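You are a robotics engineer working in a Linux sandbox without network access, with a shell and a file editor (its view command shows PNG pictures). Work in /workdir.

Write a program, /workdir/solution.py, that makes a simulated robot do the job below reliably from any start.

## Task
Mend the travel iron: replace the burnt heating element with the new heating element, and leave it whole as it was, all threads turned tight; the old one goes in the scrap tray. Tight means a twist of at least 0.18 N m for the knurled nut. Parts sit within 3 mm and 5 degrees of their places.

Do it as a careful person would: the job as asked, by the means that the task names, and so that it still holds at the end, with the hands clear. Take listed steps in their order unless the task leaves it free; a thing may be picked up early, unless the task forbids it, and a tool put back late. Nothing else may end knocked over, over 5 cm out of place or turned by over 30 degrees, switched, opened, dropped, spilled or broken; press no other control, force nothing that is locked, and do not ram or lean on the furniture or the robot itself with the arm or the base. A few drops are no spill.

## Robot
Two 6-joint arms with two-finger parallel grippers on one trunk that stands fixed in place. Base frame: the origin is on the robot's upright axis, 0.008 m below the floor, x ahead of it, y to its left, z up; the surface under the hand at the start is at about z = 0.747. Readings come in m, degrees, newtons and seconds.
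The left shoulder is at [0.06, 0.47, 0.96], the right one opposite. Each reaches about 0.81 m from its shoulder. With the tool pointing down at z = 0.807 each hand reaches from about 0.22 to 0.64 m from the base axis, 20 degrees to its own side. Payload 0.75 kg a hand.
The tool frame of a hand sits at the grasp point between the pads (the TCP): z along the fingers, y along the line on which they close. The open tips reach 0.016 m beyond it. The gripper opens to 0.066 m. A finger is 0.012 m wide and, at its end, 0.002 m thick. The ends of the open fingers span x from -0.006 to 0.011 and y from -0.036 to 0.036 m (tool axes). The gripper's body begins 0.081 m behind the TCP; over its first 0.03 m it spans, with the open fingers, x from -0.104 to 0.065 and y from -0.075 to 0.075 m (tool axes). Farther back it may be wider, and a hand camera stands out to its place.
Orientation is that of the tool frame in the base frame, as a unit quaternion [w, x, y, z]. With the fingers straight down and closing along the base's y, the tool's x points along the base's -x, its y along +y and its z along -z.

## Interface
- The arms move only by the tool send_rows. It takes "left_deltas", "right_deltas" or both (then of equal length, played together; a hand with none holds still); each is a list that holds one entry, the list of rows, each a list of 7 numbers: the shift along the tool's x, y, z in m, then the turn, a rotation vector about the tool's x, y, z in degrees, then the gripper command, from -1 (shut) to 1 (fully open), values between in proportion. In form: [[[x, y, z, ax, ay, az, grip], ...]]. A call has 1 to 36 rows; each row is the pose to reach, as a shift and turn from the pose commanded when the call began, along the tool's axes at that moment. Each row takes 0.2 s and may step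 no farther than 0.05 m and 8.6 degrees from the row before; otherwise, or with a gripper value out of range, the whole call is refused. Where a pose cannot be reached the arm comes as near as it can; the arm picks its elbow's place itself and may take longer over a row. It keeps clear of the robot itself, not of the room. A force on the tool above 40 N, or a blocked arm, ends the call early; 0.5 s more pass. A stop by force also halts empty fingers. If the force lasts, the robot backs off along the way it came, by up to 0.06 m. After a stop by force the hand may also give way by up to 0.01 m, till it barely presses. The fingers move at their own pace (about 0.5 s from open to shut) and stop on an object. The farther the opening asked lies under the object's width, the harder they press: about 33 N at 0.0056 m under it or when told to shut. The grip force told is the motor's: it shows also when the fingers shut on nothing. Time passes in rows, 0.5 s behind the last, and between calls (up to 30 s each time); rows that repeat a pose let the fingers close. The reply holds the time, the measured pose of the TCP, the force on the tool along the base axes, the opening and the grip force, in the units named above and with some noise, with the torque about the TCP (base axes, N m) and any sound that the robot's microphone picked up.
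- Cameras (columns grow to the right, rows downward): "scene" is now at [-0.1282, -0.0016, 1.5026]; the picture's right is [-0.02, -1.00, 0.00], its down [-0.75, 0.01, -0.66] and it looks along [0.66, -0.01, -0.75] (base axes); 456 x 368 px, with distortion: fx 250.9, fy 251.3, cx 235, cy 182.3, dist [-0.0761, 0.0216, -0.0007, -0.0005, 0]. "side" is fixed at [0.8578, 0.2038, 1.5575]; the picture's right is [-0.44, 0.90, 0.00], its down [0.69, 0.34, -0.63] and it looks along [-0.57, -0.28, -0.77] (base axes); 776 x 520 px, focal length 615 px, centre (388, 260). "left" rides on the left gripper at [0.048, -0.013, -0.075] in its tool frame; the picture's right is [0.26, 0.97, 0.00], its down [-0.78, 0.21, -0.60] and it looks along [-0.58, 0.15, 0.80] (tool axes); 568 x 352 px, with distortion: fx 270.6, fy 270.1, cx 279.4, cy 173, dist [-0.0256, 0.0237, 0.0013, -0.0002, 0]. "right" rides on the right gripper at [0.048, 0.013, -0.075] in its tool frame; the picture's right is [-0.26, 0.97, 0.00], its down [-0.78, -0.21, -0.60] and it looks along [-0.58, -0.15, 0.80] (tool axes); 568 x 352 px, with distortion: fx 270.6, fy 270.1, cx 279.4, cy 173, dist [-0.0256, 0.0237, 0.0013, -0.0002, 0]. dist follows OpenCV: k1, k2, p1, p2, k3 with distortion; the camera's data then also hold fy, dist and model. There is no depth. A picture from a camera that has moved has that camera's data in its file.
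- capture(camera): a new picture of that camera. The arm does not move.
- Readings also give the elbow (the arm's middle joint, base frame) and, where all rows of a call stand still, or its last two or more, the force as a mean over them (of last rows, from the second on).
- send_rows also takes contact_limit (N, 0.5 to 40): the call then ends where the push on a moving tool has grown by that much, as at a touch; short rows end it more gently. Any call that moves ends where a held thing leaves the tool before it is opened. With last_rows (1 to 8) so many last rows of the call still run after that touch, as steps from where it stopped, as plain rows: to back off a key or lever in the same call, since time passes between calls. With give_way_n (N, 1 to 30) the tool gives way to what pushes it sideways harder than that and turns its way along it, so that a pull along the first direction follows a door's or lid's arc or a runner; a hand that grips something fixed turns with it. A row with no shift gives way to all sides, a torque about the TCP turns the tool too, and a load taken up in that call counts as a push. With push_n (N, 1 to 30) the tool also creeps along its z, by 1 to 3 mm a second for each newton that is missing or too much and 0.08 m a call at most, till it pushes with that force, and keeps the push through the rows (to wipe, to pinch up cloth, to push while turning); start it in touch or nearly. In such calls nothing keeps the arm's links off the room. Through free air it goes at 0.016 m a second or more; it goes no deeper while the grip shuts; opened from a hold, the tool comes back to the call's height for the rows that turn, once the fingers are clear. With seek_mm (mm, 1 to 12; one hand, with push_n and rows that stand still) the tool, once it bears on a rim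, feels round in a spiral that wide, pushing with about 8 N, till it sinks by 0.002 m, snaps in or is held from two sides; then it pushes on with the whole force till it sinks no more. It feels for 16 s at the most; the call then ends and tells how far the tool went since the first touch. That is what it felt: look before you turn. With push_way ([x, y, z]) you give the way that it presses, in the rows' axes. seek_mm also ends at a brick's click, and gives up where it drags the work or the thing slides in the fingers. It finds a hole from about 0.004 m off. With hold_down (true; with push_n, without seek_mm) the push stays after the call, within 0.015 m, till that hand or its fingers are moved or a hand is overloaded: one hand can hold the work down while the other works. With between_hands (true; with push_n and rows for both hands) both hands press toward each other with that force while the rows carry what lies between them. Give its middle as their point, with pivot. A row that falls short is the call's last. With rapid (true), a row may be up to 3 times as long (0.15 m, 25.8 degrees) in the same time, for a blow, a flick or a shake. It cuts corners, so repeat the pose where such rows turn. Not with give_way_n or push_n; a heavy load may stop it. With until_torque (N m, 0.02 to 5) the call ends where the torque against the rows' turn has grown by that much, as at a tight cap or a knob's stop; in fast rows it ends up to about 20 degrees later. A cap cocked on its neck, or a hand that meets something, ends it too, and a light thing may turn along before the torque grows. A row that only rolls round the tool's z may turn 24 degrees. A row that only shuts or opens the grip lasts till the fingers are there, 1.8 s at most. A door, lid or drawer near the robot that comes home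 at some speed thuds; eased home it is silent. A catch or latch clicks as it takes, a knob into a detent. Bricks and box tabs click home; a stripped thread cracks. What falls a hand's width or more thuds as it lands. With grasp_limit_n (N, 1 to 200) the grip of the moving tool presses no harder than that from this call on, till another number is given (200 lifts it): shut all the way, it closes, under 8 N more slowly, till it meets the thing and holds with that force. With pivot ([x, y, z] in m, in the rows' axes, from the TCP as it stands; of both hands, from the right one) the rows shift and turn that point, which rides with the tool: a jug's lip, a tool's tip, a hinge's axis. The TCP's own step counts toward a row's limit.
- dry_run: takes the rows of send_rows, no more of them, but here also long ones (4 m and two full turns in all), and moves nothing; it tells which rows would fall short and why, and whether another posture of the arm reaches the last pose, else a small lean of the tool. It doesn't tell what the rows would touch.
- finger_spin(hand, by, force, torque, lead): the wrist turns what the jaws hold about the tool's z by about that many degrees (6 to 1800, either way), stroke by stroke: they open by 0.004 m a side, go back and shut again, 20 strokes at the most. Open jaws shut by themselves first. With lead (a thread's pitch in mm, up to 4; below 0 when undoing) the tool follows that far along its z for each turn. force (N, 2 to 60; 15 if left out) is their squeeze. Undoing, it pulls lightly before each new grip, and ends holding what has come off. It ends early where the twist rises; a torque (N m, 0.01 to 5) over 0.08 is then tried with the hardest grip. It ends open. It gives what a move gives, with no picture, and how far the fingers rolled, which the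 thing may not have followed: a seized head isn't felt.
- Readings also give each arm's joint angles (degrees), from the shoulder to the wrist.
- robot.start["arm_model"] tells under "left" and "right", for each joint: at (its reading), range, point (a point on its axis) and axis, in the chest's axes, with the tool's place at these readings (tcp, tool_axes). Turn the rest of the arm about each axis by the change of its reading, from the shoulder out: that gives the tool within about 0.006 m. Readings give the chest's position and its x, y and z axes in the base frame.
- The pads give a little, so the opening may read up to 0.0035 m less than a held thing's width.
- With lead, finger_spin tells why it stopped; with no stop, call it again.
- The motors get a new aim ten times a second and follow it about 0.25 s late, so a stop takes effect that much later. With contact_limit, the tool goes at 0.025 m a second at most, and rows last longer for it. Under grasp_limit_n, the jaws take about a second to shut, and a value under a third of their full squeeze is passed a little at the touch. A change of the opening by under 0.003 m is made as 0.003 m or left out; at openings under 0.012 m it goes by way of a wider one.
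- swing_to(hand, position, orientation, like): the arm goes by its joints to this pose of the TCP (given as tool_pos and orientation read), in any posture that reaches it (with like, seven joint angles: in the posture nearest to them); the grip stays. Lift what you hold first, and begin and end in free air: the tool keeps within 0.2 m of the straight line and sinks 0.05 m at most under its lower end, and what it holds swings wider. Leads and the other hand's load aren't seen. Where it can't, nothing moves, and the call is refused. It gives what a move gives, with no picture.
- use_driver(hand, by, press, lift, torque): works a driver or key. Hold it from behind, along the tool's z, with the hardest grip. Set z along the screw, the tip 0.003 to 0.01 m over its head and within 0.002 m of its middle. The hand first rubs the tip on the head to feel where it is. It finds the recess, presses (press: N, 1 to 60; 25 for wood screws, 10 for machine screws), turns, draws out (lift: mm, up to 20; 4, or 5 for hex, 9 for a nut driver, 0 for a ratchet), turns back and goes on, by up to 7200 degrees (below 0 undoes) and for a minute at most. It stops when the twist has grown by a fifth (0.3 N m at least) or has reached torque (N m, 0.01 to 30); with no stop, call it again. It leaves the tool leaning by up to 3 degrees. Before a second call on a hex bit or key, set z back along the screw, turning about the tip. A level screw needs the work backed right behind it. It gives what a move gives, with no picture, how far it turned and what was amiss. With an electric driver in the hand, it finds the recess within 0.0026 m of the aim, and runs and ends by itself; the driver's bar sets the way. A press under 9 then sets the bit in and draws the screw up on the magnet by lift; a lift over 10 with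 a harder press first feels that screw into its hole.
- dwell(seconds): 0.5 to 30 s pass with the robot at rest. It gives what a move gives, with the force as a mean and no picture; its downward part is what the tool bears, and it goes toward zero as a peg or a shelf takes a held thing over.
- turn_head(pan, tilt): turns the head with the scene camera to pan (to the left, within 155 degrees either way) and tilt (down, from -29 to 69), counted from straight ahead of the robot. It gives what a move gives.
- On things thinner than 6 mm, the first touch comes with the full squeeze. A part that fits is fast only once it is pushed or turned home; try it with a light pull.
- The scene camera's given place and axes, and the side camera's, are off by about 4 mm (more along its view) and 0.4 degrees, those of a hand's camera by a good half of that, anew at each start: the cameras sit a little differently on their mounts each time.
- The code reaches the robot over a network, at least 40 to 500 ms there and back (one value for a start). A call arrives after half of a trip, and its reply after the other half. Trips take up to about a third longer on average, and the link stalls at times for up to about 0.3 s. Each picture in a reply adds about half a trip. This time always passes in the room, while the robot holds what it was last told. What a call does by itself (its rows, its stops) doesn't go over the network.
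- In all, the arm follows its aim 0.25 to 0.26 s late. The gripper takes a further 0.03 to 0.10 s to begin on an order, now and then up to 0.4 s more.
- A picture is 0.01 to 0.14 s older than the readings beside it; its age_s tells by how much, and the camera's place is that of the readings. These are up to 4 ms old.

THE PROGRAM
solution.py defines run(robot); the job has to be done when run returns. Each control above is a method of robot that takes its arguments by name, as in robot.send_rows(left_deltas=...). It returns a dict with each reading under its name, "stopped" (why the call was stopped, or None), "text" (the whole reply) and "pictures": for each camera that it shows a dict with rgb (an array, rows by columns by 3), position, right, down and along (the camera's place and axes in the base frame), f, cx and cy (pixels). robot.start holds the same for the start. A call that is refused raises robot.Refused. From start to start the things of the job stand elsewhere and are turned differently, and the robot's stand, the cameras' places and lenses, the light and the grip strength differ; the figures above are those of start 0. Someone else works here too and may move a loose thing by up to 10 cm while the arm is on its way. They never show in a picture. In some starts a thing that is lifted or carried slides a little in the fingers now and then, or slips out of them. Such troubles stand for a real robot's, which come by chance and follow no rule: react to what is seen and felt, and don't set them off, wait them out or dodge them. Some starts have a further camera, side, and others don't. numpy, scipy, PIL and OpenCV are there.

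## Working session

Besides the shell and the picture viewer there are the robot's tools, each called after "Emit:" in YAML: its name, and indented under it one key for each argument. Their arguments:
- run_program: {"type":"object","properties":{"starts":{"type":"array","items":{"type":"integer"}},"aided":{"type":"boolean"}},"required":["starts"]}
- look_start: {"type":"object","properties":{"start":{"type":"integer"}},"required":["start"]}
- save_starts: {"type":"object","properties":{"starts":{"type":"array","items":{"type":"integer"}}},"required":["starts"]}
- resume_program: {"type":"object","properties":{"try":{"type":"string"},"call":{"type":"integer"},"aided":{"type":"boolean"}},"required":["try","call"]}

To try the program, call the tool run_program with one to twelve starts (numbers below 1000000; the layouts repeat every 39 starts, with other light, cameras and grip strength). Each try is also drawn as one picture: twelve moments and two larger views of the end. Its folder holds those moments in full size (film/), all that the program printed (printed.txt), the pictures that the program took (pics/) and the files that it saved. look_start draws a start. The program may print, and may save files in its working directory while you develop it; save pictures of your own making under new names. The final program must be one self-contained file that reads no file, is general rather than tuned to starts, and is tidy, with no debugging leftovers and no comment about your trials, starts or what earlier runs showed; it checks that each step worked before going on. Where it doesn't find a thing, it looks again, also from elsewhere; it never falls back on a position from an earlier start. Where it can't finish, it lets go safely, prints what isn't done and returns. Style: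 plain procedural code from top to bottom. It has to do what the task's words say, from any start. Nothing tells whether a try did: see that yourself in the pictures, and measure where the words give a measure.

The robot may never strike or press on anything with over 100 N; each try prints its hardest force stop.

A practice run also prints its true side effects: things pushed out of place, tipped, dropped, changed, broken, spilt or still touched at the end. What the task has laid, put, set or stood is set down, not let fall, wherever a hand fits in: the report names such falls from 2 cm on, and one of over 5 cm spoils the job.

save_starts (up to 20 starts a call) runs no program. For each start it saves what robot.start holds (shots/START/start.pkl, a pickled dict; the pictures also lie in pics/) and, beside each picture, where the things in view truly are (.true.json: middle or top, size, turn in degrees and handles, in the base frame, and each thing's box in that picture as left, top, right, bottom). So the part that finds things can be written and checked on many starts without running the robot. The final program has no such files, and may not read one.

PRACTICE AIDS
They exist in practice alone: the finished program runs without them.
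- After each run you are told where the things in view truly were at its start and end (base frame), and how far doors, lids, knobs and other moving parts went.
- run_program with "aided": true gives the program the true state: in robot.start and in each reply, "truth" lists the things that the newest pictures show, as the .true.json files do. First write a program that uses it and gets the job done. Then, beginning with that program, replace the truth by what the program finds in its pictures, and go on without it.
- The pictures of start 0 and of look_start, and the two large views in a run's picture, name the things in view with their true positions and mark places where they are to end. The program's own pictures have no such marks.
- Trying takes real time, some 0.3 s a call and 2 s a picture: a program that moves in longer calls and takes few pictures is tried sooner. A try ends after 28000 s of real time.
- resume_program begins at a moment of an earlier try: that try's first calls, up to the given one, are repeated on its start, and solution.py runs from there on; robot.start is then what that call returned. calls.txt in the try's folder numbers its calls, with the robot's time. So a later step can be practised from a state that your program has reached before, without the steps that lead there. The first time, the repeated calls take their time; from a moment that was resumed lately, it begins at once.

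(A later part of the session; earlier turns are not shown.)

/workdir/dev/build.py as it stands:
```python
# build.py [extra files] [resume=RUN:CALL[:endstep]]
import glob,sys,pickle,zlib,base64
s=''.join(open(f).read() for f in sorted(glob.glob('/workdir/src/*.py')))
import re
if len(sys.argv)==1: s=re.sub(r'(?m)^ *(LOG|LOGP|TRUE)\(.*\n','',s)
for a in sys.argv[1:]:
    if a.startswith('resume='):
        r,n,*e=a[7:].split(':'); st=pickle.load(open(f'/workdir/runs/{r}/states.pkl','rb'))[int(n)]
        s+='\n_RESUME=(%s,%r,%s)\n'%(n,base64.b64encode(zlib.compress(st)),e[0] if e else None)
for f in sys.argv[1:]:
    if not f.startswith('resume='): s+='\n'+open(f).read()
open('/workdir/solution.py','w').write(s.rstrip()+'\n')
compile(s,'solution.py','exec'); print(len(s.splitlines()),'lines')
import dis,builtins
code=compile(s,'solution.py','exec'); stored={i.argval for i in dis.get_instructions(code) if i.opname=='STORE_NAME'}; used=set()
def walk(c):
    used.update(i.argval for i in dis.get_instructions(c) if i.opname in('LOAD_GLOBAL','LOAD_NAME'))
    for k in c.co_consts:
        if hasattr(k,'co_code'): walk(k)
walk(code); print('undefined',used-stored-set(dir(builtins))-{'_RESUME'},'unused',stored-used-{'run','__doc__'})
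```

Emit:
run_program:
  starts: [911,912,913,914,915,916,917,918,919,920]
  aided: true

```text
start 911: the program ran to its end; ended at 1203 s after 566 calls; force stops 0; side effects: none; picture: runs/058_start911/film.png
truly, at the start (base frame, m): travel iron sole plate middle [0.379, 0.026, 0.775], turned -140.0 degrees; new heating element middle [0.347, -0.233, 0.766], turned 116.0 degrees; travel iron hood middle [0.379, 0.026, 0.775], turned -140.0 degrees; knurled nut middle [0.392, 0.037, 0.795], turned -24.0 degrees; travel iron handle middle [0.388, 0.034, 0.819], turned -140.0 degrees; scrap top [0.442, 0.268, 0.753], turned -84.0 degrees; spares tray middle [0.355, -0.296, 0.753], turned -117.0 degrees; scrap tray middle [0.442, 0.268, 0.754], turned -84.0 degrees
truly, at the end (base frame, m): travel iron sole plate middle [0.377, 0.033, 0.775], turned -141.0 degrees; new heating element middle [0.381, 0.036, 0.765], turned -141.0 degrees; travel iron hood middle [0.377, 0.033, 0.775], turned -141.0 degrees; knurled nut middle [0.39, 0.043, 0.794], turned 138.0 degrees; travel iron handle middle [0.386, 0.041, 0.819], turned -141.0 degrees; burnt heating element middle [0.441, 0.268, 0.76], turned -84.0 degrees; scrap top [0.442, 0.268, 0.753], turned -84.0 degrees; spares tray middle [0.356, -0.295, 0.753], turned -118.0 degrees; scrap tray middle [0.442, 0.268, 0.754], turned -84.0 degrees
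The nut is tight: 0.40 N m at the wrist.
The iron is mended.

start 912: the program ran to its end; ended at 1119 s after 550 calls; force stops 0; side effects: none; picture: runs/058_start912/film.png
truly, at the start (base frame, m): travel iron sole plate middle [0.345, -0.022, 0.761], turned -136.0 degrees; new heating element middle [0.302, -0.25, 0.752], turned 80.0 degrees; travel iron hood middle [0.345, -0.022, 0.762], turned -136.0 degrees; knurled nut middle [0.357, -0.01, 0.782], turned 48.0 degrees; travel iron handle middle [0.354, -0.013, 0.808], turned -136.0 degrees; scrap top [0.562, 0.244, 0.738], turned -92.0 degrees; scrap tray middle [0.562, 0.244, 0.739], turned -92.0 degrees; spares tray middle [0.347, -0.3, 0.739], turned -113.0 degrees
truly, at the end (base frame, m): travel iron sole plate middle [0.348, -0.019, 0.761], turned -137.0 degrees; new heating element middle [0.352, -0.015, 0.751], turned -137.0 degrees; travel iron hood middle [0.348, -0.019, 0.762], turned -137.0 degrees; knurled nut middle [0.361, -0.007, 0.782], turned -140.0 degrees; travel iron handle middle [0.357, -0.01, 0.808], turned -137.0 degrees; burnt heating element middle [0.559, 0.24, 0.745], turned -92.0 degrees; scrap top [0.562, 0.244, 0.738], turned -92.0 degrees; spares tray middle [0.348, -0.3, 0.739], turned -113.0 degrees
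The nut is tight: 0.37 N m at the wrist.
The iron is mended.

start 913: the program ran to its end; ended at 1357 s after 651 calls; force stops 0; side effects: none; picture: runs/058_start913/film.png
truly, at the start (base frame, m): travel iron sole plate middle [0.384, 0.155, 0.771], turned -97.0 degrees; new heating element middle [0.333, -0.074, 0.762], turned 96.0 degrees; travel iron hood middle [0.384, 0.155, 0.772], turned -97.0 degrees; knurled nut middle [0.386, 0.172, 0.791], turned 75.0 degrees; travel iron handle middle [0.386, 0.167, 0.817], turned -97.0 degrees; scrap top [0.24, 0.377, 0.748], turned -113.0 degrees; spares tray middle [0.277, -0.123, 0.749], turned -89.0 degrees; scrap tray middle [0.24, 0.377, 0.749], turned -113.0 degrees; small orange t-shirt middle [0.47, 0.736, 0.778], its own corners (two of the hem, then the upper outer ends) [[0.388, 0.717, 0.749], [0.455, 0.738, 0.748], [0.52, 0.634, 0.747], [0.409, 0.807, 0.747]], the middle of its top edge [0.548, 0.713, 0.751], 20% lying open; ironing tub middle [0.555, 0.728, 0.781], turned -87.0 degrees
truly, at the end (base frame, m): travel iron sole plate middle [0.377, 0.159, 0.771], turned -95.0 degrees; new heating element middle [0.377, 0.163, 0.761], turned -95.0 degrees; travel iron hood middle [0.377, 0.159, 0.771], turned -95.0 degrees; knurled nut middle [0.378, 0.176, 0.791], turned 142.0 degrees; travel iron handle middle [0.378, 0.171, 0.817], turned -95.0 degrees; burnt heating element middle [0.251, 0.377, 0.755], turned -112.0 degrees; scrap top [0.24, 0.377, 0.748], turned -113.0 degrees; small orange t-shirt middle [0.47, 0.736, 0.778], its own corners (two of the hem, then the upper outer ends) [[0.388, 0.717, 0.749], [0.455, 0.738, 0.748], [0.52, 0.634, 0.747],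 [0.409, 0.807, 0.747]], the middle of its top edge [0.548, 0.713, 0.751], 20% lying open; scrap tray middle [0.24, 0.377, 0.749], turned -113.0 degrees; ironing tub middle [0.555, 0.728, 0.781], turned -87.0 degrees; small orange t-shirt middle [0.643, 0.731, 0.778], its own corners (two of the hem, then the upper outer ends) [[0.614, 0.72, 0.748], [0.641, 0.713, 0.748], [0.712, 0.649, 0.747], [0.625, 0.83, 0.748]], the middle of its top edge [0.685, 0.762, 0.749], 20% lying open
The nut is tight: 0.42 N m at the wrist.
The iron is mended.

start 914: the program ran to its end; ended at 1200 s after 562 calls; force stops 0; side effects: none; picture: runs/058_start914/film.png
truly, at the start (base frame, m): travel iron sole plate middle [0.331, 0.058, 0.773], turned -77.0 degrees; new heating element middle [0.376, -0.245, 0.764], turned -40.0 degrees; travel iron hood middle [0.331, 0.058, 0.773], turned -77.0 degrees; knurled nut middle [0.327, 0.075, 0.795], turned 12.0 degrees; travel iron handle middle [0.328, 0.07, 0.819], turned -77.0 degrees; scrap top [0.336, 0.315, 0.75], turned -81.0 degrees; spares tray middle [0.345, -0.219, 0.751], turned -94.0 degrees; scrap tray middle [0.336, 0.315, 0.751], turned -81.0 degrees
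truly, at the end (base frame, m): travel iron sole plate middle [0.322, 0.065, 0.773], turned -77.0 degrees; new heating element middle [0.321, 0.069, 0.763], turned -78.0 degrees; travel iron hood middle [0.322, 0.064, 0.773], turned -78.0 degrees; knurled nut middle [0.318, 0.081, 0.793], turned 165.0 degrees; travel iron handle middle [0.319, 0.077, 0.819], turned -77.0 degrees; burnt heating element middle [0.334, 0.313, 0.757], turned -81.0 degrees; scrap top [0.336, 0.315, 0.75], turned -81.0 degrees; small orange t-shirt middle [0.559, 0.652, 0.779], its own corners (two of the hem, then the upper outer ends) [[0.476, 0.639, 0.751], [0.544, 0.655, 0.75], [0.601, 0.546, 0.749], [0.504, 0.727, 0.749]], the middle of its top edge [0.635, 0.623, 0.753], 20% lying open; scrap tray middle [0.336, 0.315, 0.751], turned -81.0 degrees; ironing tub middle [0.643, 0.637, 0.782], turned -92.0 degrees
The nut is tight: 0.48 N m at the wrist.
The iron is mended.

start 915: the program ran to its end; ended at 1514 s after 697 calls; force stops 0; side effects: none; picture: runs/058_start915/film.png
truly, at the start (base frame, m): travel iron sole plate middle [0.464, -0.083, 0.761], turned -56.0 degrees; new heating element middle [0.378, -0.352, 0.753], turned 27.0 degrees; travel iron hood middle [0.464, -0.083, 0.762], turned -56.0 degrees; knurled nut middle [0.455, -0.069, 0.781], turned -56.0 degrees; travel iron handle middle [0.457, -0.073, 0.806], turned -56.0 degrees; scrap top [0.424, 0.195, 0.74], turned -71.0 degrees; spares tray middle [0.328, -0.365, 0.74], turned -100.0 degrees; scrap tray middle [0.424, 0.195, 0.74], turned -71.0 degrees
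truly, at the end (base frame, m): travel iron sole plate middle [0.469, -0.08, 0.761], turned -57.0 degrees; new heating element middle [0.466, -0.076, 0.752], turned -57.0 degrees; travel iron hood middle [0.469, -0.08, 0.762], turned -57.0 degrees; knurled nut middle [0.46, -0.066, 0.781], turned -63.0 degrees; travel iron handle middle [0.462, -0.07, 0.806], turned -57.0 degrees; burnt heating element middle [0.426, 0.19, 0.746], turned -72.0 degrees; scrap top [0.424, 0.195, 0.74], turned -71.0 degrees; spares tray middle [0.325, -0.365, 0.74], turned -100.0 degrees
While putting the burnt element in the scrap tray: stopped in row 4 (left hand): the held thing left the tool; the commanded pose is now the measured one
While putting the burnt element in the scrap tray: the burnt element is not where it was
While putting the burnt element in the scrap tray: the fingers missed the burnt element
The nut is tight: 0.37 N m at the wrist.
The iron is mended.

start 916: the program ran to its end; ended at 1343 s after 611 calls; force stops 0; side effects: none; picture: runs/058_start916/film.png
truly, at the start (base frame, m): travel iron sole plate middle [0.491, 0.133, 0.768], turned -122.0 degrees; new heating element middle [0.492, -0.246, 0.761], turned -23.0 degrees; travel iron hood middle [0.491, 0.133, 0.769], turned -122.0 degrees; knurled nut middle [0.5, 0.147, 0.789], turned 109.0 degrees; travel iron handle middle [0.497, 0.143, 0.811], turned -122.0 degrees; scrap top [0.378, 0.38, 0.748], turned -65.0 degrees; spares tray middle [0.449, -0.189, 0.749], turned -100.0 degrees; scrap tray middle [0.378, 0.38, 0.749], turned -65.0 degrees
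truly, at the end (base frame, m): travel iron sole plate middle [0.486, 0.134, 0.768], turned -121.0 degrees; new heating element middle [0.489, 0.137, 0.759], turned -121.0 degrees; travel iron hood middle [0.487, 0.134, 0.769], turned -121.0 degrees; knurled nut middle [0.494, 0.147, 0.787], turned -88.0 degrees; travel iron handle middle [0.492, 0.144, 0.811], turned -121.0 degrees; burnt heating element middle [0.377, 0.377, 0.755], turned -65.0 degrees; scrap top [0.378, 0.38, 0.748], turned -65.0 degrees; scrap tray middle [0.378, 0.38, 0.749], turned -65.0 degrees; small orange t-shirt middle [0.553, 0.701, 0.777], its own corners (two of the hem, then the upper outer ends) [[0.473, 0.677, 0.748], [0.539, 0.702, 0.747], [0.609, 0.601, 0.747], [0.489, 0.768, 0.747]], the middle of its top edge [0.632, 0.682, 0.751], 20% lying open; ironing tub middle [0.638, 0.697, 0.78], turned -84.0 degrees
The nut is tight: 0.34 N m at the wrist.
The iron is mended.

start 917: the program ran to its end; ended at 1357 s after 635 calls; force stops 0; side effects: none; picture: runs/058_start917/film.png
truly, at the start (base frame, m): travel iron sole plate middle [0.366, 0.23, 0.763], turned -49.0 degrees; new heating element middle [0.55, -0.119, 0.754], turned -34.0 degrees; travel iron hood middle [0.366, 0.23, 0.764], turned -49.0 degrees; knurled nut middle [0.355, 0.243, 0.784], turned -49.0 degrees; travel iron handle middle [0.358, 0.24, 0.812], turned -49.0 degrees; scrap top [0.265, 0.488, 0.739], turned -51.0 degrees; scrap tray middle [0.265, 0.488, 0.739], turned -51.0 degrees; spares tray middle [0.512, -0.058, 0.74], turned -52.0 degrees; small orange t-shirt middle [0.417, 0.828, 0.769], its own corners (two of the hem, then the upper outer ends) [[0.341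, 0.792, 0.74], [0.401, 0.828, 0.739], [0.487, 0.739, 0.738], [0.342, 0.885, 0.738]], the middle of its top edge [0.498, 0.822, 0.742], 20% lying open
truly, at the end (base frame, m): travel iron sole plate middle [0.358, 0.238, 0.763], turned -49.0 degrees; new heating element middle [0.355, 0.241, 0.753], turned -49.0 degrees; travel iron hood middle [0.357, 0.238, 0.764], turned -49.0 degrees; knurled nut middle [0.346, 0.251, 0.784], turned -61.0 degrees; travel iron handle middle [0.349, 0.248, 0.812], turned -49.0 degrees; burnt heating element middle [0.266, 0.485, 0.746], turned -51.0 degrees; scrap top [0.265, 0.488, 0.739], turned -51.0 degrees; scrap tray middle [0.265, 0.488, 0.739], turned -51.0 degrees; small orange t-shirt middle [0.417, 0.828, 0.769], its own corners (two of the hem, then the upper outer ends) [[0.341, 0.792, 0.74], [0.401, 0.828, 0.739], [0.487, 0.739, 0.738], [0.342, 0.885, 0.738]], the middle of its top edge [0.498, 0.822, 0.742], 20% lying open; ironing tub middle [0.501, 0.838, 0.776], turned -75.0 degrees
The nut is tight: 0.42 N m at the wrist.
The iron is mended.

start 918: the program ran to its end; ended at 1355 s after 663 calls; force stops 1, the hardest at 40 N; side effects: none; picture: runs/058_start918/film.png
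truly, at the start (base frame, m): travel iron sole plate middle [0.424, 0.055, 0.761], turned -113.0 degrees; new heating element middle [0.365, -0.273, 0.752], turned 1.0 degrees; travel iron hood middle [0.424, 0.055, 0.762], turned -113.0 degrees; knurled nut middle [0.431, 0.072, 0.783], turned -113.0 degrees; travel iron handle middle [0.43, 0.067, 0.81], turned -113.0 degrees; scrap top [0.419, 0.359, 0.737], turned -123.0 degrees; scrap tray middle [0.419, 0.359, 0.737], turned -123.0 degrees; spares tray middle [0.377, -0.24, 0.738], turned -67.0 degrees; small orange t-shirt middle [0.619, 0.599, 0.766], its own corners (two of the hem, then the upper outer ends) [[0.535, 0.596, 0.738], [0.605, 0.605, 0.736], [0.65, 0.49, 0.736], [0.573, 0.68, 0.736]], the middle of its top edge [0.691, 0.562, 0.74], 20% lying open; ironing tub middle [0.701, 0.576, 0.774], turned -98.0 degrees
truly, at the end (base frame, m): travel iron sole plate middle [0.419, 0.058, 0.761], turned -114.0 degrees; new heating element middle [0.422, 0.063, 0.751], turned -114.0 degrees; travel iron hood middle [0.419, 0.059, 0.762], turned -114.0 degrees; knurled nut middle [0.427, 0.075, 0.782], turned -148.0 degrees; travel iron handle middle [0.425, 0.071, 0.81], turned -114.0 degrees; burnt heating element middle [0.415, 0.353, 0.744], turned 57.0 degrees; scrap top [0.419, 0.359, 0.737], turned -123.0 degrees; scrap tray middle [0.419, 0.359, 0.737], turned -123.0 degrees; small orange t-shirt middle [0.619, 0.599, 0.766], its own corners (two of the hem, then the upper outer ends) [[0.535, 0.596, 0.738], [0.605, 0.605, 0.736], [0.65, 0.49, 0.736], [0.573, 0.68, 0.736]], the middle of its top edge [0.691, 0.562, 0.74], 20% lying open
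While undoing the nut: stopped in row 21 (left hand): the held thing left the tool; the commanded pose is now the measured one
The nut is tight: 0.38 N m at the wrist.
The iron is mended.

start 919: the program ran to its end; ended at 1410 s after 648 calls; force stops 0; side effects: none; picture: runs/058_start919/film.png
truly, at the start (base frame, m): travel iron sole plate middle [0.351, -0.052, 0.772], turned -174.0 degrees; new heating element middle [0.315, -0.264, 0.764], turned 165.0 degrees; travel iron hood middle [0.351, -0.052, 0.772], turned -174.0 degrees; knurled nut middle [0.367, -0.05, 0.791], turned -148.0 degrees; travel iron handle middle [0.362, -0.051, 0.815], turned -174.0 degrees; scrap top [0.439, 0.119, 0.751], turned -111.0 degrees; spares tray middle [0.344, -0.31, 0.751], turned -92.0 degrees; scrap tray middle [0.439, 0.119, 0.751], turned -111.0 degrees
truly, at the end (base frame, m): travel iron sole plate middle [0.348, -0.06, 0.772], turned -176.0 degrees; new heating element middle [0.353, -0.059, 0.762], turned -176.0 degrees; travel iron hood middle [0.348, -0.06, 0.772], turned -176.0 degrees; knurled nut middle [0.364, -0.059, 0.79], turned -175.0 degrees; travel iron handle middle [0.36, -0.059, 0.815], turned -176.0 degrees; burnt heating element middle [0.435, 0.12, 0.757], turned -111.0 degrees; scrap top [0.439, 0.119, 0.751], turned -111.0 degrees; spares tray middle [0.344, -0.31, 0.751], turned -92.0 degrees
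The nut is tight: 0.34 N m at the wrist.
The iron is mended.

start 920: the program ran to its end; ended at 1349 s after 679 calls; force stops 0; side effects: none; picture: runs/058_start920/film.png
truly, at the start (base frame, m): travel iron sole plate middle [0.45, 0.025, 0.764], turned -96.0 degrees; new heating element middle [0.329, -0.198, 0.756], turned 22.0 degrees; travel iron hood middle [0.45, 0.025, 0.764], turned -96.0 degrees; knurled nut middle [0.452, 0.041, 0.783], turned -96.0 degrees; travel iron handle middle [0.451, 0.037, 0.807], turned -96.0 degrees; scrap top [0.459, 0.258, 0.743], turned -115.0 degrees; scrap tray middle [0.459, 0.258, 0.743], turned -115.0 degrees; spares tray middle [0.335, -0.293, 0.744], turned -128.0 degrees
truly, at the end (base frame, m): travel iron sole plate middle [0.447, 0.031, 0.764], turned -95.0 degrees; new heating element middle [0.447, 0.035, 0.754], turned -95.0 degrees; travel iron hood middle [0.446, 0.031, 0.764], turned -95.0 degrees; knurled nut middle [0.448, 0.047, 0.783], turned -178.0 degrees; travel iron handle middle [0.448, 0.043, 0.807], turned -95.0 degrees; burnt heating element middle [0.456, 0.256, 0.749], turned -115.0 degrees; scrap top [0.46, 0.257, 0.743], turned -115.0 degrees; spares tray middle [0.335, -0.293, 0.744], turned -128.0 degrees; small orange t-shirt middle [0.669, 0.567, 0.772], its own corners (two of the hem, then the upper outer ends) [[0.585, 0.565, 0.743], [0.655, 0.573, 0.742], [0.698, 0.457, 0.741], [0.624, 0.649, 0.741]], the middle of its top edge [0.741, 0.529, 0.745], 20% lying open
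While fitting the new element: stopped in row 16 (right hand): the held thing left the tool; the commanded pose is now the measured one
While fitting the hood: stopped in row 4 (left hand): the held thing left the tool; the commanded pose is now the measured one
While starting the nut on its thread: stopped in row 8 (left hand): the held thing left the tool; the commanded pose is now the measured one
The nut is tight: 0.41 N m at the wrist.
The iron is mended.
```

```bash
cd /workdir && python3 dev/build.py && awk 'length>120' solution.py | wc -l && wc -l solution.py && cp solution.py old/final3.py && grep -nE "open\(|imwrite|np\.save|pickle|truth|LOG|TRUE" solution.py | head; diff old/final2.py solution.py | wc -l; python3 -m py_compile solution.py && echo ok
```

```text
1712 lines
undefined set() unused set()
0
1710 solution.py
23
ok
```

```bash
cd /workdir && diff old/final2.py solution.py
```

```text
1082,1085c1082,1087
<             if pose is None:
<                 raise lose(cell, name, "the iron is not where it was")
<             cell.poses.update(dict.fromkeys(cell.stack, pose))
<             sightings.append((arm, arm.joints, inverse(views[-1].pose @ scaled(cell.size)) @ pose @ scaled(cell.size)))
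---
>             if pose is not None:
>                 cell.poses.update(dict.fromkeys(cell.stack, pose))
>                 seen = inverse(views[-1].pose @ scaled(cell.size)) @ pose @ scaled(cell.size)
>                 sightings.append((arm, arm.joints, seen))
>         if sum(seer is arm for seer, _, _ in sightings) < len(views) - 1:
>             raise lose(cell, name, "the iron is not where it was")
1232a1235
>     """Grip the nut with the fingertips well above the hood. Gives the nut's height."""
1234c1237
<     home_in(arm, over_stud(cell, arm, max(height, 0.003), spin), 0.001)
---
>     home_in(arm, over_stud(cell, arm, max(height, 0.0045), spin), 0.001)
1509c1512,1513
<     chances, found, guesses = materials(cell, view), [], [cell.poses[name] for name in names[:1] if name in cell.poses]
---
>     chances, found = materials(cell, view), []
>     guesses = [cell.poses[names[0]] @ shift(ahead, 0, 0) for ahead in (0, 0.02, -0.02) if names[0] in cell.poses]
```

Emit:
run_program:
  starts: [921,922,923,924,925,926,928,929,930,931,932,933]

```text
start 921: the program ran to its end; ended at 1478 s after 613 calls; force stops 0; side effects: none; picture: runs/059_start921/film.png
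truly, at the start (base frame, m): travel iron sole plate middle [0.329, 0.071, 0.767], turned -131.0 degrees; new heating element middle [0.334, -0.177, 0.76], turned -30.0 degrees; travel iron hood middle [0.329, 0.071, 0.768], turned -131.0 degrees; knurled nut middle [0.34, 0.083, 0.789], turned -9.0 degrees; travel iron handle middle [0.337, 0.08, 0.813], turned -131.0 degrees; scrap top [0.341, 0.351, 0.745], turned -82.0 degrees; scrap tray middle [0.341, 0.351, 0.746], turned -82.0 degrees; spares tray middle [0.358, -0.229, 0.747], turned -102.0 degrees
truly, at the end (base frame, m): travel iron sole plate middle [0.326, 0.076, 0.767], turned -133.0 degrees; new heating element middle [0.329, 0.079, 0.758], turned -132.0 degrees; travel iron hood middle [0.326, 0.076, 0.768], turned -133.0 degrees; knurled nut middle [0.337, 0.088, 0.787], turned 29.0 degrees; travel iron handle middle [0.334, 0.085, 0.813], turned -133.0 degrees; burnt heating element middle [0.339, 0.346, 0.752], turned -82.0 degrees; scrap top [0.341, 0.351, 0.745], turned -82.0 degrees; scrap tray middle [0.341, 0.351, 0.746], turned -82.0 degrees; small orange t-shirt middle [0.605, 0.622, 0.775], its own corners (two of the hem, then the upper outer ends) [[0.522, 0.612, 0.746], [0.591, 0.626, 0.745], [0.644, 0.515, 0.744], [0.552, 0.699, 0.744]], the middle of its top edge [0.68, 0.591, 0.748], 20% lying open
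While starting the nut on its thread: the nut is not where it was
The nut is tight: 0.45 N m at the wrist.
The iron is mended.

start 922: the program ran to its end; ended at 1240 s after 586 calls; force stops 0; side effects: none; picture: runs/059_start922/film.png
truly, at the start (base frame, m): travel iron sole plate middle [0.403, -0.117, 0.773], turned -77.0 degrees; new heating element middle [0.353, -0.448, 0.764], turned 38.0 degrees; travel iron hood middle [0.403, -0.117, 0.773], turned -77.0 degrees; knurled nut middle [0.399, -0.1, 0.793], turned -77.0 degrees; travel iron handle middle [0.4, -0.105, 0.82], turned -77.0 degrees; scrap top [0.345, 0.22, 0.75], turned -120.0 degrees; scrap tray middle [0.345, 0.22, 0.75], turned -120.0 degrees; spares tray middle [0.309, -0.406, 0.751], turned -90.0 degrees
truly, at the end (base frame, m): travel iron sole plate middle [0.406, -0.122, 0.773], turned -77.0 degrees; new heating element middle [0.406, -0.117, 0.763], turned -77.0 degrees; travel iron hood middle [0.407, -0.122, 0.773], turned -77.0 degrees; knurled nut middle [0.403, -0.105, 0.793], turned -24.0 degrees; travel iron handle middle [0.404, -0.11, 0.82], turned -77.0 degrees; burnt heating element middle [0.344, 0.219, 0.757], turned -120.0 degrees; scrap top [0.345, 0.22, 0.75], turned -120.0 degrees; spares tray middle [0.308, -0.404, 0.751], turned -90.0 degrees; small orange t-shirt middle [0.589, 0.478, 0.78], its own corners (two of the hem, then the upper outer ends) [[0.506, 0.472, 0.751], [0.575, 0.483, 0.75], [0.622, 0.369, 0.749], [0.541, 0.558, 0.749]], the middle of its top edge [0.662, 0.442, 0.753], 20% lying open
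The nut is tight: 0.38 N m at the wrist.
The iron is mended.

start 923: the program ran to its end; ended at 1370 s after 649 calls; force stops 0; side effects: none; picture: runs/059_start923/film.png
truly, at the start (base frame, m): travel iron sole plate middle [0.364, 0.113, 0.757], turned -158.0 degrees; new heating element middle [0.364, -0.117, 0.749], turned 54.0 degrees; travel iron hood middle [0.364, 0.113, 0.758], turned -158.0 degrees; knurled nut middle [0.379, 0.12, 0.778], turned -116.0 degrees; travel iron handle middle [0.375, 0.118, 0.801], turned -158.0 degrees; scrap top [0.434, 0.357, 0.736], turned -107.0 degrees; scrap tray middle [0.434, 0.357, 0.736], turned -107.0 degrees; spares tray middle [0.31, -0.188, 0.737], turned -95.0 degrees
truly, at the end (base frame, m): travel iron sole plate middle [0.359, 0.123, 0.757], turned -157.0 degrees; new heating element middle [0.363, 0.124, 0.748], turned -157.0 degrees; travel iron hood middle [0.358, 0.123, 0.758], turned -158.0 degrees; knurled nut middle [0.374, 0.129, 0.776], turned -124.0 degrees; travel iron handle middle [0.37, 0.127, 0.801], turned -157.0 degrees; burnt heating element middle [0.432, 0.36, 0.742], turned -106.0 degrees; scrap top [0.434, 0.358, 0.736], turned -107.0 degrees; scrap tray middle [0.434, 0.358, 0.736], turned -107.0 degrees
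While fitting the new element: the new element is not where it was
The nut is tight: 0.38 N m at the wrist.
The iron is mended.

start 924: the program ran to its end; ended at 1343 s after 621 calls; force stops 0; side effects: none; picture: runs/059_start924/film.png
truly, at the start (base frame, m): travel iron sole plate middle [0.38, -0.107, 0.776], turned -106.0 degrees; new heating element middle [0.313, -0.402, 0.768], turned -81.0 degrees; travel iron hood middle [0.38, -0.107, 0.776], turned -106.0 degrees; knurled nut middle [0.385, -0.091, 0.796], turned -106.0 degrees; travel iron handle middle [0.383, -0.095, 0.822], turned -106.0 degrees; scrap top [0.445, 0.12, 0.753], turned -83.0 degrees; scrap tray middle [0.445, 0.12, 0.754], turned -83.0 degrees; spares tray middle [0.308, -0.342, 0.755], turned -130.0 degrees
truly, at the end (base frame, m): travel iron sole plate middle [0.383, -0.109, 0.776], turned -106.0 degrees; new heating element middle [0.384, -0.104, 0.766], turned -106.0 degrees; travel iron hood middle [0.383, -0.108, 0.776], turned -106.0 degrees; knurled nut middle [0.387, -0.092, 0.796], turned -171.0 degrees; travel iron handle middle [0.386, -0.097, 0.822], turned -106.0 degrees; burnt heating element middle [0.444, 0.119, 0.76], turned -83.0 degrees; scrap top [0.445, 0.12, 0.753], turned -83.0 degrees; spares tray middle [0.306, -0.34, 0.755], turned -130.0 degrees
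The nut is tight: 0.43 N m at the wrist.
The iron is mended.

start 925: the program ran to its end; ended at 1374 s after 615 calls; force stops 0; side effects: none; picture: runs/059_start925/film.png
truly, at the start (base frame, m): travel iron sole plate middle [0.307, 0.122, 0.772], turned -114.0 degrees; new heating element middle [0.433, -0.071, 0.765], turned -122.0 degrees; travel iron hood middle [0.307, 0.122, 0.773], turned -114.0 degrees; knurled nut middle [0.313, 0.137, 0.791], turned 35.0 degrees; travel iron handle middle [0.311, 0.133, 0.815], turned -114.0 degrees; scrap top [0.375, 0.359, 0.752], turned -70.0 degrees; scrap tray middle [0.375, 0.359, 0.753], turned -70.0 degrees; spares tray middle [0.406, -0.087, 0.753], turned -76.0 degrees
truly, at the end (base frame, m): travel iron sole plate middle [0.307, 0.122, 0.772], turned -111.0 degrees; new heating element middle [0.309, 0.126, 0.763], turned -112.0 degrees; travel iron hood middle [0.307, 0.123, 0.773], turned -111.0 degrees; knurled nut middle [0.313, 0.137, 0.791], turned -152.0 degrees; travel iron handle middle [0.312, 0.133, 0.815], turned -111.0 degrees; burnt heating element middle [0.377, 0.357, 0.759], turned -70.0 degrees; scrap top [0.377, 0.36, 0.752], turned -70.0 degrees; small orange t-shirt middle [0.428, 0.788, 0.781], its own corners (two of the hem, then the upper outer ends) [[0.349, 0.76, 0.752], [0.414, 0.789, 0.751], [0.49, 0.692, 0.751], [0.36, 0.851, 0.751]], the middle of its top edge [0.508, 0.774, 0.755], 20% lying open; scrap tray middle [0.377, 0.36, 0.753], turned -70.0 degrees; ironing tub middle [0.514, 0.79, 0.784], turned -81.0 degrees; small orange t-shirt middle [0.601, 0.803, 0.781], its own corners (two of the hem, then the upper outer ends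) [[0.573, 0.789, 0.751], [0.601, 0.785, 0.751], [0.678, 0.73, 0.751], [0.571, 0.899, 0.751]], the middle of its top edge [0.638, 0.838, 0.752], 20% lying open
The nut is tight: 0.39 N m at the wrist.
The iron is mended.

start 926: the program ran to its end; ended at 1175 s after 571 calls; force stops 0; side effects: none; picture: runs/059_start926/film.png
truly, at the start (base frame, m): travel iron sole plate middle [0.405, 0.073, 0.771], turned -71.0 degrees; new heating element middle [0.55, -0.293, 0.762], turned 39.0 degrees; travel iron hood middle [0.405, 0.073, 0.771], turned -71.0 degrees; knurled nut middle [0.4, 0.09, 0.793], turned 170.0 degrees; travel iron handle middle [0.401, 0.085, 0.818], turned -71.0 degrees; scrap top [0.315, 0.287, 0.747], turned -92.0 degrees; scrap tray middle [0.315, 0.287, 0.748], turned -92.0 degrees; spares tray middle [0.467, -0.26, 0.749], turned -51.0 degrees
truly, at the end (base frame, m): travel iron sole plate middle [0.406, 0.078, 0.771], turned -70.0 degrees; new heating element middle [0.405, 0.083, 0.761], turned -71.0 degrees; travel iron hood middle [0.407, 0.078, 0.771], turned -70.0 degrees; knurled nut middle [0.401, 0.095, 0.791], turned -43.0 degrees; travel iron handle middle [0.402, 0.09, 0.818], turned -70.0 degrees; burnt heating element middle [0.312, 0.287, 0.754], turned -92.0 degrees; scrap top [0.315, 0.287, 0.747], turned -92.0 degrees; small orange t-shirt middle [0.482, 0.617, 0.776], its own corners (two of the hem, then the upper outer ends) [[0.405, 0.583, 0.748], [0.468, 0.616, 0.747], [0.55, 0.526, 0.747], [0.409, 0.675, 0.747]], the middle of its top edge [0.563, 0.609, 0.751], 20% lying open; ironing tub middle [0.567, 0.625, 0.781], turned -77.0 degrees; scrap tray middle [0.315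, 0.287, 0.748], turned -92.0 degrees; small orange t-shirt middle [0.652, 0.643, 0.775], its own corners (two of the hem, then the upper outer ends) [[0.626, 0.628, 0.747], [0.654, 0.626, 0.747], [0.736, 0.576, 0.747], [0.617, 0.738, 0.747]], the middle of its top edge [0.687, 0.682, 0.748], 21% lying open
The nut is tight: 0.41 N m at the wrist.
The iron is mended.

start 928: the program ran to its end; ended at 1302 s after 620 calls; force stops 0; side effects: none; picture: runs/059_start928/film.png
truly, at the start (base frame, m): travel iron sole plate middle [0.322, 0.102, 0.772], turned -60.0 degrees; new heating element middle [0.429, -0.094, 0.765], turned -59.0 degrees; travel iron hood middle [0.322, 0.102, 0.773], turned -60.0 degrees; knurled nut middle [0.313, 0.116, 0.793], turned 49.0 degrees; travel iron handle middle [0.316, 0.112, 0.817], turned -60.0 degrees; scrap top [0.27, 0.401, 0.75], turned -90.0 degrees; spares tray middle [0.434, -0.135, 0.752], turned -96.0 degrees; scrap tray middle [0.27, 0.401, 0.751], turned -90.0 degrees
truly, at the end (base frame, m): travel iron sole plate middle [0.317, 0.104, 0.772], turned -61.0 degrees; new heating element middle [0.315, 0.108, 0.763], turned -61.0 degrees; travel iron hood middle [0.317, 0.104, 0.773], turned -61.0 degrees; knurled nut middle [0.308, 0.119, 0.792], turned 159.0 degrees; travel iron handle middle [0.311, 0.115, 0.817], turned -61.0 degrees; burnt heating element middle [0.27, 0.399, 0.757], turned -90.0 degrees; scrap top [0.27, 0.401, 0.75], turned -90.0 degrees; small orange t-shirt middle [0.421, 0.744, 0.78], its own corners (two of the hem, then the upper outer ends) [[0.344, 0.711, 0.751], [0.406, 0.744, 0.75], [0.488, 0.652, 0.75], [0.349, 0.803, 0.75]], the middle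 of its top edge [0.502, 0.735, 0.754], 20% lying open; scrap tray middle [0.27, 0.401, 0.751], turned -90.0 degrees; ironing tub middle [0.506, 0.751, 0.787], turned -77.0 degrees; small orange t-shirt middle [0.592, 0.768, 0.78], its own corners (two of the hem, then the upper outer ends) [[0.565, 0.753, 0.75], [0.593, 0.751, 0.75], [0.674, 0.7, 0.75], [0.557, 0.863, 0.75]], the middle of its top edge [0.628, 0.806, 0.751], 20% lying open
The nut is tight: 0.41 N m at the wrist.
The iron is mended.

start 929: the program ran to its end; ended at 1332 s after 676 calls; force stops 0; side effects: none; picture: runs/059_start929/film.png
truly, at the start (base frame, m): travel iron sole plate middle [0.489, -0.077, 0.76], turned -80.0 degrees; new heating element middle [0.411, -0.302, 0.753], turned 149.0 degrees; travel iron hood middle [0.489, -0.077, 0.761], turned -80.0 degrees; knurled nut middle [0.487, -0.062, 0.78], turned -93.0 degrees; travel iron handle middle [0.487, -0.066, 0.803], turned -80.0 degrees; scrap top [0.434, 0.151, 0.74], turned -103.0 degrees; scrap tray middle [0.434, 0.151, 0.74], turned -103.0 degrees; spares tray middle [0.384, -0.313, 0.741], turned -98.0 degrees
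truly, at the end (base frame, m): travel iron sole plate middle [0.486, -0.085, 0.76], turned -77.0 degrees; new heating element middle [0.485, -0.081, 0.751], turned -77.0 degrees; travel iron hood middle [0.486, -0.085, 0.761], turned -77.0 degrees; knurled nut middle [0.482, -0.069, 0.779], turned -41.0 degrees; travel iron handle middle [0.483, -0.073, 0.803], turned -77.0 degrees; burnt heating element middle [0.433, 0.147, 0.746], turned -105.0 degrees; scrap top [0.439, 0.149, 0.74], turned -104.0 degrees; spares tray middle [0.386, -0.311, 0.741], turned -98.0 degrees; small orange t-shirt middle [0.604, 0.525, 0.769], its own corners (two of the hem, then the upper outer ends) [[0.52, 0.516, 0.74], [0.589, 0.53, 0.739], [0.642, 0.418, 0.739], [0.551, 0.603, 0.739]], the middle of its top edge [0.678, 0.494, 0.743], 20% lying open
The nut is tight: 0.38 N m at the wrist.
The iron is mended.

start 930: the program ran to its end; ended at 1339 s after 635 calls; force stops 0; side effects: none; picture: runs/059_start930/film.png
truly, at the start (base frame, m): travel iron sole plate middle [0.413, -0.016, 0.763], turned -103.0 degrees; new heating element middle [0.415, -0.363, 0.753], turned 70.0 degrees; travel iron hood middle [0.413, -0.016, 0.763], turned -103.0 degrees; knurled nut middle [0.417, 0.001, 0.786], turned -173.0 degrees; travel iron handle middle [0.416, -0.003, 0.813], turned -103.0 degrees; scrap top [0.391, 0.25, 0.738], turned -77.0 degrees; spares tray middle [0.45, -0.313, 0.739], turned -112.0 degrees; scrap tray middle [0.391, 0.25, 0.738], turned -77.0 degrees
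truly, at the end (base frame, m): travel iron sole plate middle [0.407, -0.018, 0.763], turned -104.0 degrees; new heating element middle [0.408, -0.013, 0.752], turned -104.0 degrees; travel iron hood middle [0.407, -0.017, 0.763], turned -104.0 degrees; knurled nut middle [0.411, 0.0, 0.784], turned 150.0 degrees; travel iron handle middle [0.41, -0.004, 0.813], turned -104.0 degrees; burnt heating element middle [0.389, 0.248, 0.745], turned -77.0 degrees; scrap top [0.391, 0.25, 0.738], turned -77.0 degrees; small orange t-shirt middle [0.489, 0.61, 0.768], its own corners (two of the hem, then the upper outer ends) [[0.41, 0.583, 0.739], [0.474, 0.611, 0.738], [0.549, 0.513, 0.737], [0.422, 0.674, 0.737]], the middle of its top edge [0.569, 0.595, 0.741], 20% lying open; ironing tub middle [0.574, 0.61, 0.774], turned -81.0 degrees; spares tray middle [0.45, -0.313, 0.739], turned -112.0 degrees; small orange t-shirt middle [0.662, 0.622, 0.768], its own corners (two of the hem, then the upper outer ends) [[0.634, 0.609, 0.738], [0.661, 0.604, 0.737], [0.738, 0.548, 0.737], [0.634, 0.719, 0.738]], the middle of its top edge [0.7, 0.657, 0.738], 20% lying open; scrap tray middle [0.391, 0.25, 0.738], turned -77.0 degrees
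The nut is tight: 0.44 N m at the wrist.
The iron is mended.

start 931: the program ran to its end; ended at 1293 s after 628 calls; force stops 1, the hardest at 40 N; side effects: none; picture: runs/059_start931/film.png
truly, at the start (base frame, m): travel iron sole plate middle [0.335, -0.008, 0.76], turned -149.0 degrees; new heating element middle [0.31, -0.314, 0.754], turned -74.0 degrees; travel iron hood middle [0.335, -0.008, 0.761], turned -149.0 degrees; knurled nut middle [0.349, 0.0, 0.78], turned -68.0 degrees; travel iron handle middle [0.345, -0.002, 0.803], turned -149.0 degrees; scrap top [0.298, 0.208, 0.74], turned -88.0 degrees; spares tray middle [0.288, -0.36, 0.741], turned -91.0 degrees; scrap tray middle [0.298, 0.208, 0.74], turned -88.0 degrees
truly, at the end (base frame, m): travel iron sole plate middle [0.342, -0.016, 0.76], turned -148.0 degrees; new heating element middle [0.346, -0.014, 0.751], turned -148.0 degrees; travel iron hood middle [0.342, -0.016, 0.761], turned -148.0 degrees; knurled nut middle [0.355, -0.008, 0.779], turned 29.0 degrees; travel iron handle middle [0.351, -0.01, 0.803], turned -148.0 degrees; burnt heating element middle [0.296, 0.208, 0.746], turned 92.0 degrees; scrap top [0.298, 0.208, 0.74], turned -88.0 degrees; spares tray middle [0.288, -0.36, 0.741], turned -91.0 degrees; small orange t-shirt middle [0.549, 0.494, 0.769], its own corners (two of the hem, then the upper outer ends) [[0.466, 0.487, 0.74], [0.535, 0.499, 0.739], [0.585, 0.386, 0.739], [0.499, 0.573, 0.739]], the middle of its top edge [0.623, 0.461, 0.743], 20% lying open; ironing tub middle [0.632, 0.475, 0.771], turned -95.0 degrees
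While pulling the handle off: stopped in row 3 (left hand): the force on the tool passed its limit at 40 N (the readings are from after the stop); the commanded pose is now the measured one
The nut is tight: 0.35 N m at the wrist.
The iron is mended.

start 932: the program ran to its end; ended at 1405 s after 614 calls; force stops 0; side effects: none; picture: runs/059_start932/film.png
truly, at the start (base frame, m): travel iron sole plate middle [0.426, 0.026, 0.775], turned -109.0 degrees; new heating element middle [0.354, -0.173, 0.766], turned -145.0 degrees; travel iron hood middle [0.426, 0.026, 0.776], turned -109.0 degrees; knurled nut middle [0.432, 0.041, 0.795], turned 77.0 degrees; travel iron handle middle [0.43, 0.037, 0.818], turned -109.0 degrees; scrap top [0.373, 0.266, 0.755], turned -64.0 degrees; spares tray middle [0.403, -0.275, 0.756], turned -86.0 degrees; scrap tray middle [0.373, 0.266, 0.756], turned -64.0 degrees
truly, at the end (base frame, m): travel iron sole plate middle [0.425, 0.023, 0.775], turned -110.0 degrees; new heating element middle [0.426, 0.027, 0.766], turned -110.0 degrees; travel iron hood middle [0.425, 0.023, 0.775], turned -110.0 degrees; knurled nut middle [0.43, 0.038, 0.794], turned -78.0 degrees; travel iron handle middle [0.429, 0.034, 0.818], turned -110.0 degrees; burnt heating element middle [0.367, 0.263, 0.761], turned -64.0 degrees; scrap top [0.37, 0.265, 0.755], turned -64.0 degrees; small orange t-shirt middle [0.531, 0.596, 0.784], its own corners (two of the hem, then the upper outer ends) [[0.449, 0.577, 0.755], [0.516, 0.598, 0.754], [0.58, 0.493, 0.753], [0.471, 0.667, 0.753]], the middle of its top edge [0.609, 0.572, 0.757], 20% lying open; ironing tub middle [0.616, 0.587, 0.787], turned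 -88.0 degrees; spares tray middle [0.403, -0.275, 0.756], turned -86.0 degrees; scrap tray middle [0.37, 0.265, 0.756], turned -64.0 degrees
The nut is tight: 0.36 N m at the wrist.
The iron is mended.

start 933: the program ran to its end; ended at 1359 s after 662 calls; force stops 0; side effects: none; picture: runs/059_start933/film.png
truly, at the start (base frame, m): travel iron sole plate middle [0.482, 0.089, 0.768], turned -134.0 degrees; new heating element middle [0.398, -0.217, 0.759], turned -84.0 degrees; travel iron hood middle [0.482, 0.089, 0.769], turned -134.0 degrees; knurled nut middle [0.495, 0.102, 0.789], turned -134.0 degrees; travel iron handle middle [0.491, 0.098, 0.817], turned -134.0 degrees; scrap top [0.428, 0.445, 0.744], turned -126.0 degrees; spares tray middle [0.427, -0.188, 0.745], turned -95.0 degrees; scrap tray middle [0.428, 0.445, 0.745], turned -126.0 degrees
truly, at the end (base frame, m): travel iron sole plate middle [0.487, 0.093, 0.768], turned -136.0 degrees; new heating element middle [0.491, 0.096, 0.758], turned -136.0 degrees; travel iron hood middle [0.487, 0.093, 0.769], turned -135.0 degrees; knurled nut middle [0.5, 0.105, 0.789], turned 101.0 degrees; travel iron handle middle [0.497, 0.102, 0.817], turned -135.0 degrees; burnt heating element middle [0.426, 0.447, 0.751], turned -126.0 degrees; scrap top [0.428, 0.445, 0.744], turned -126.0 degrees; scrap tray middle [0.428, 0.445, 0.745], turned -126.0 degrees; small orange t-shirt middle [0.561, 0.723, 0.773], its own corners (two of the hem, then the upper outer ends) [[0.479, 0.705, 0.745], [0.546, 0.726, 0.744], [0.61, 0.62, 0.743], [0.501, 0.795, 0.743]], the middle of its top edge [0.638, 0.699, 0.747], 20% lying open
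The nut is tight: 0.48 N m at the wrist.
The iron is mended.
```

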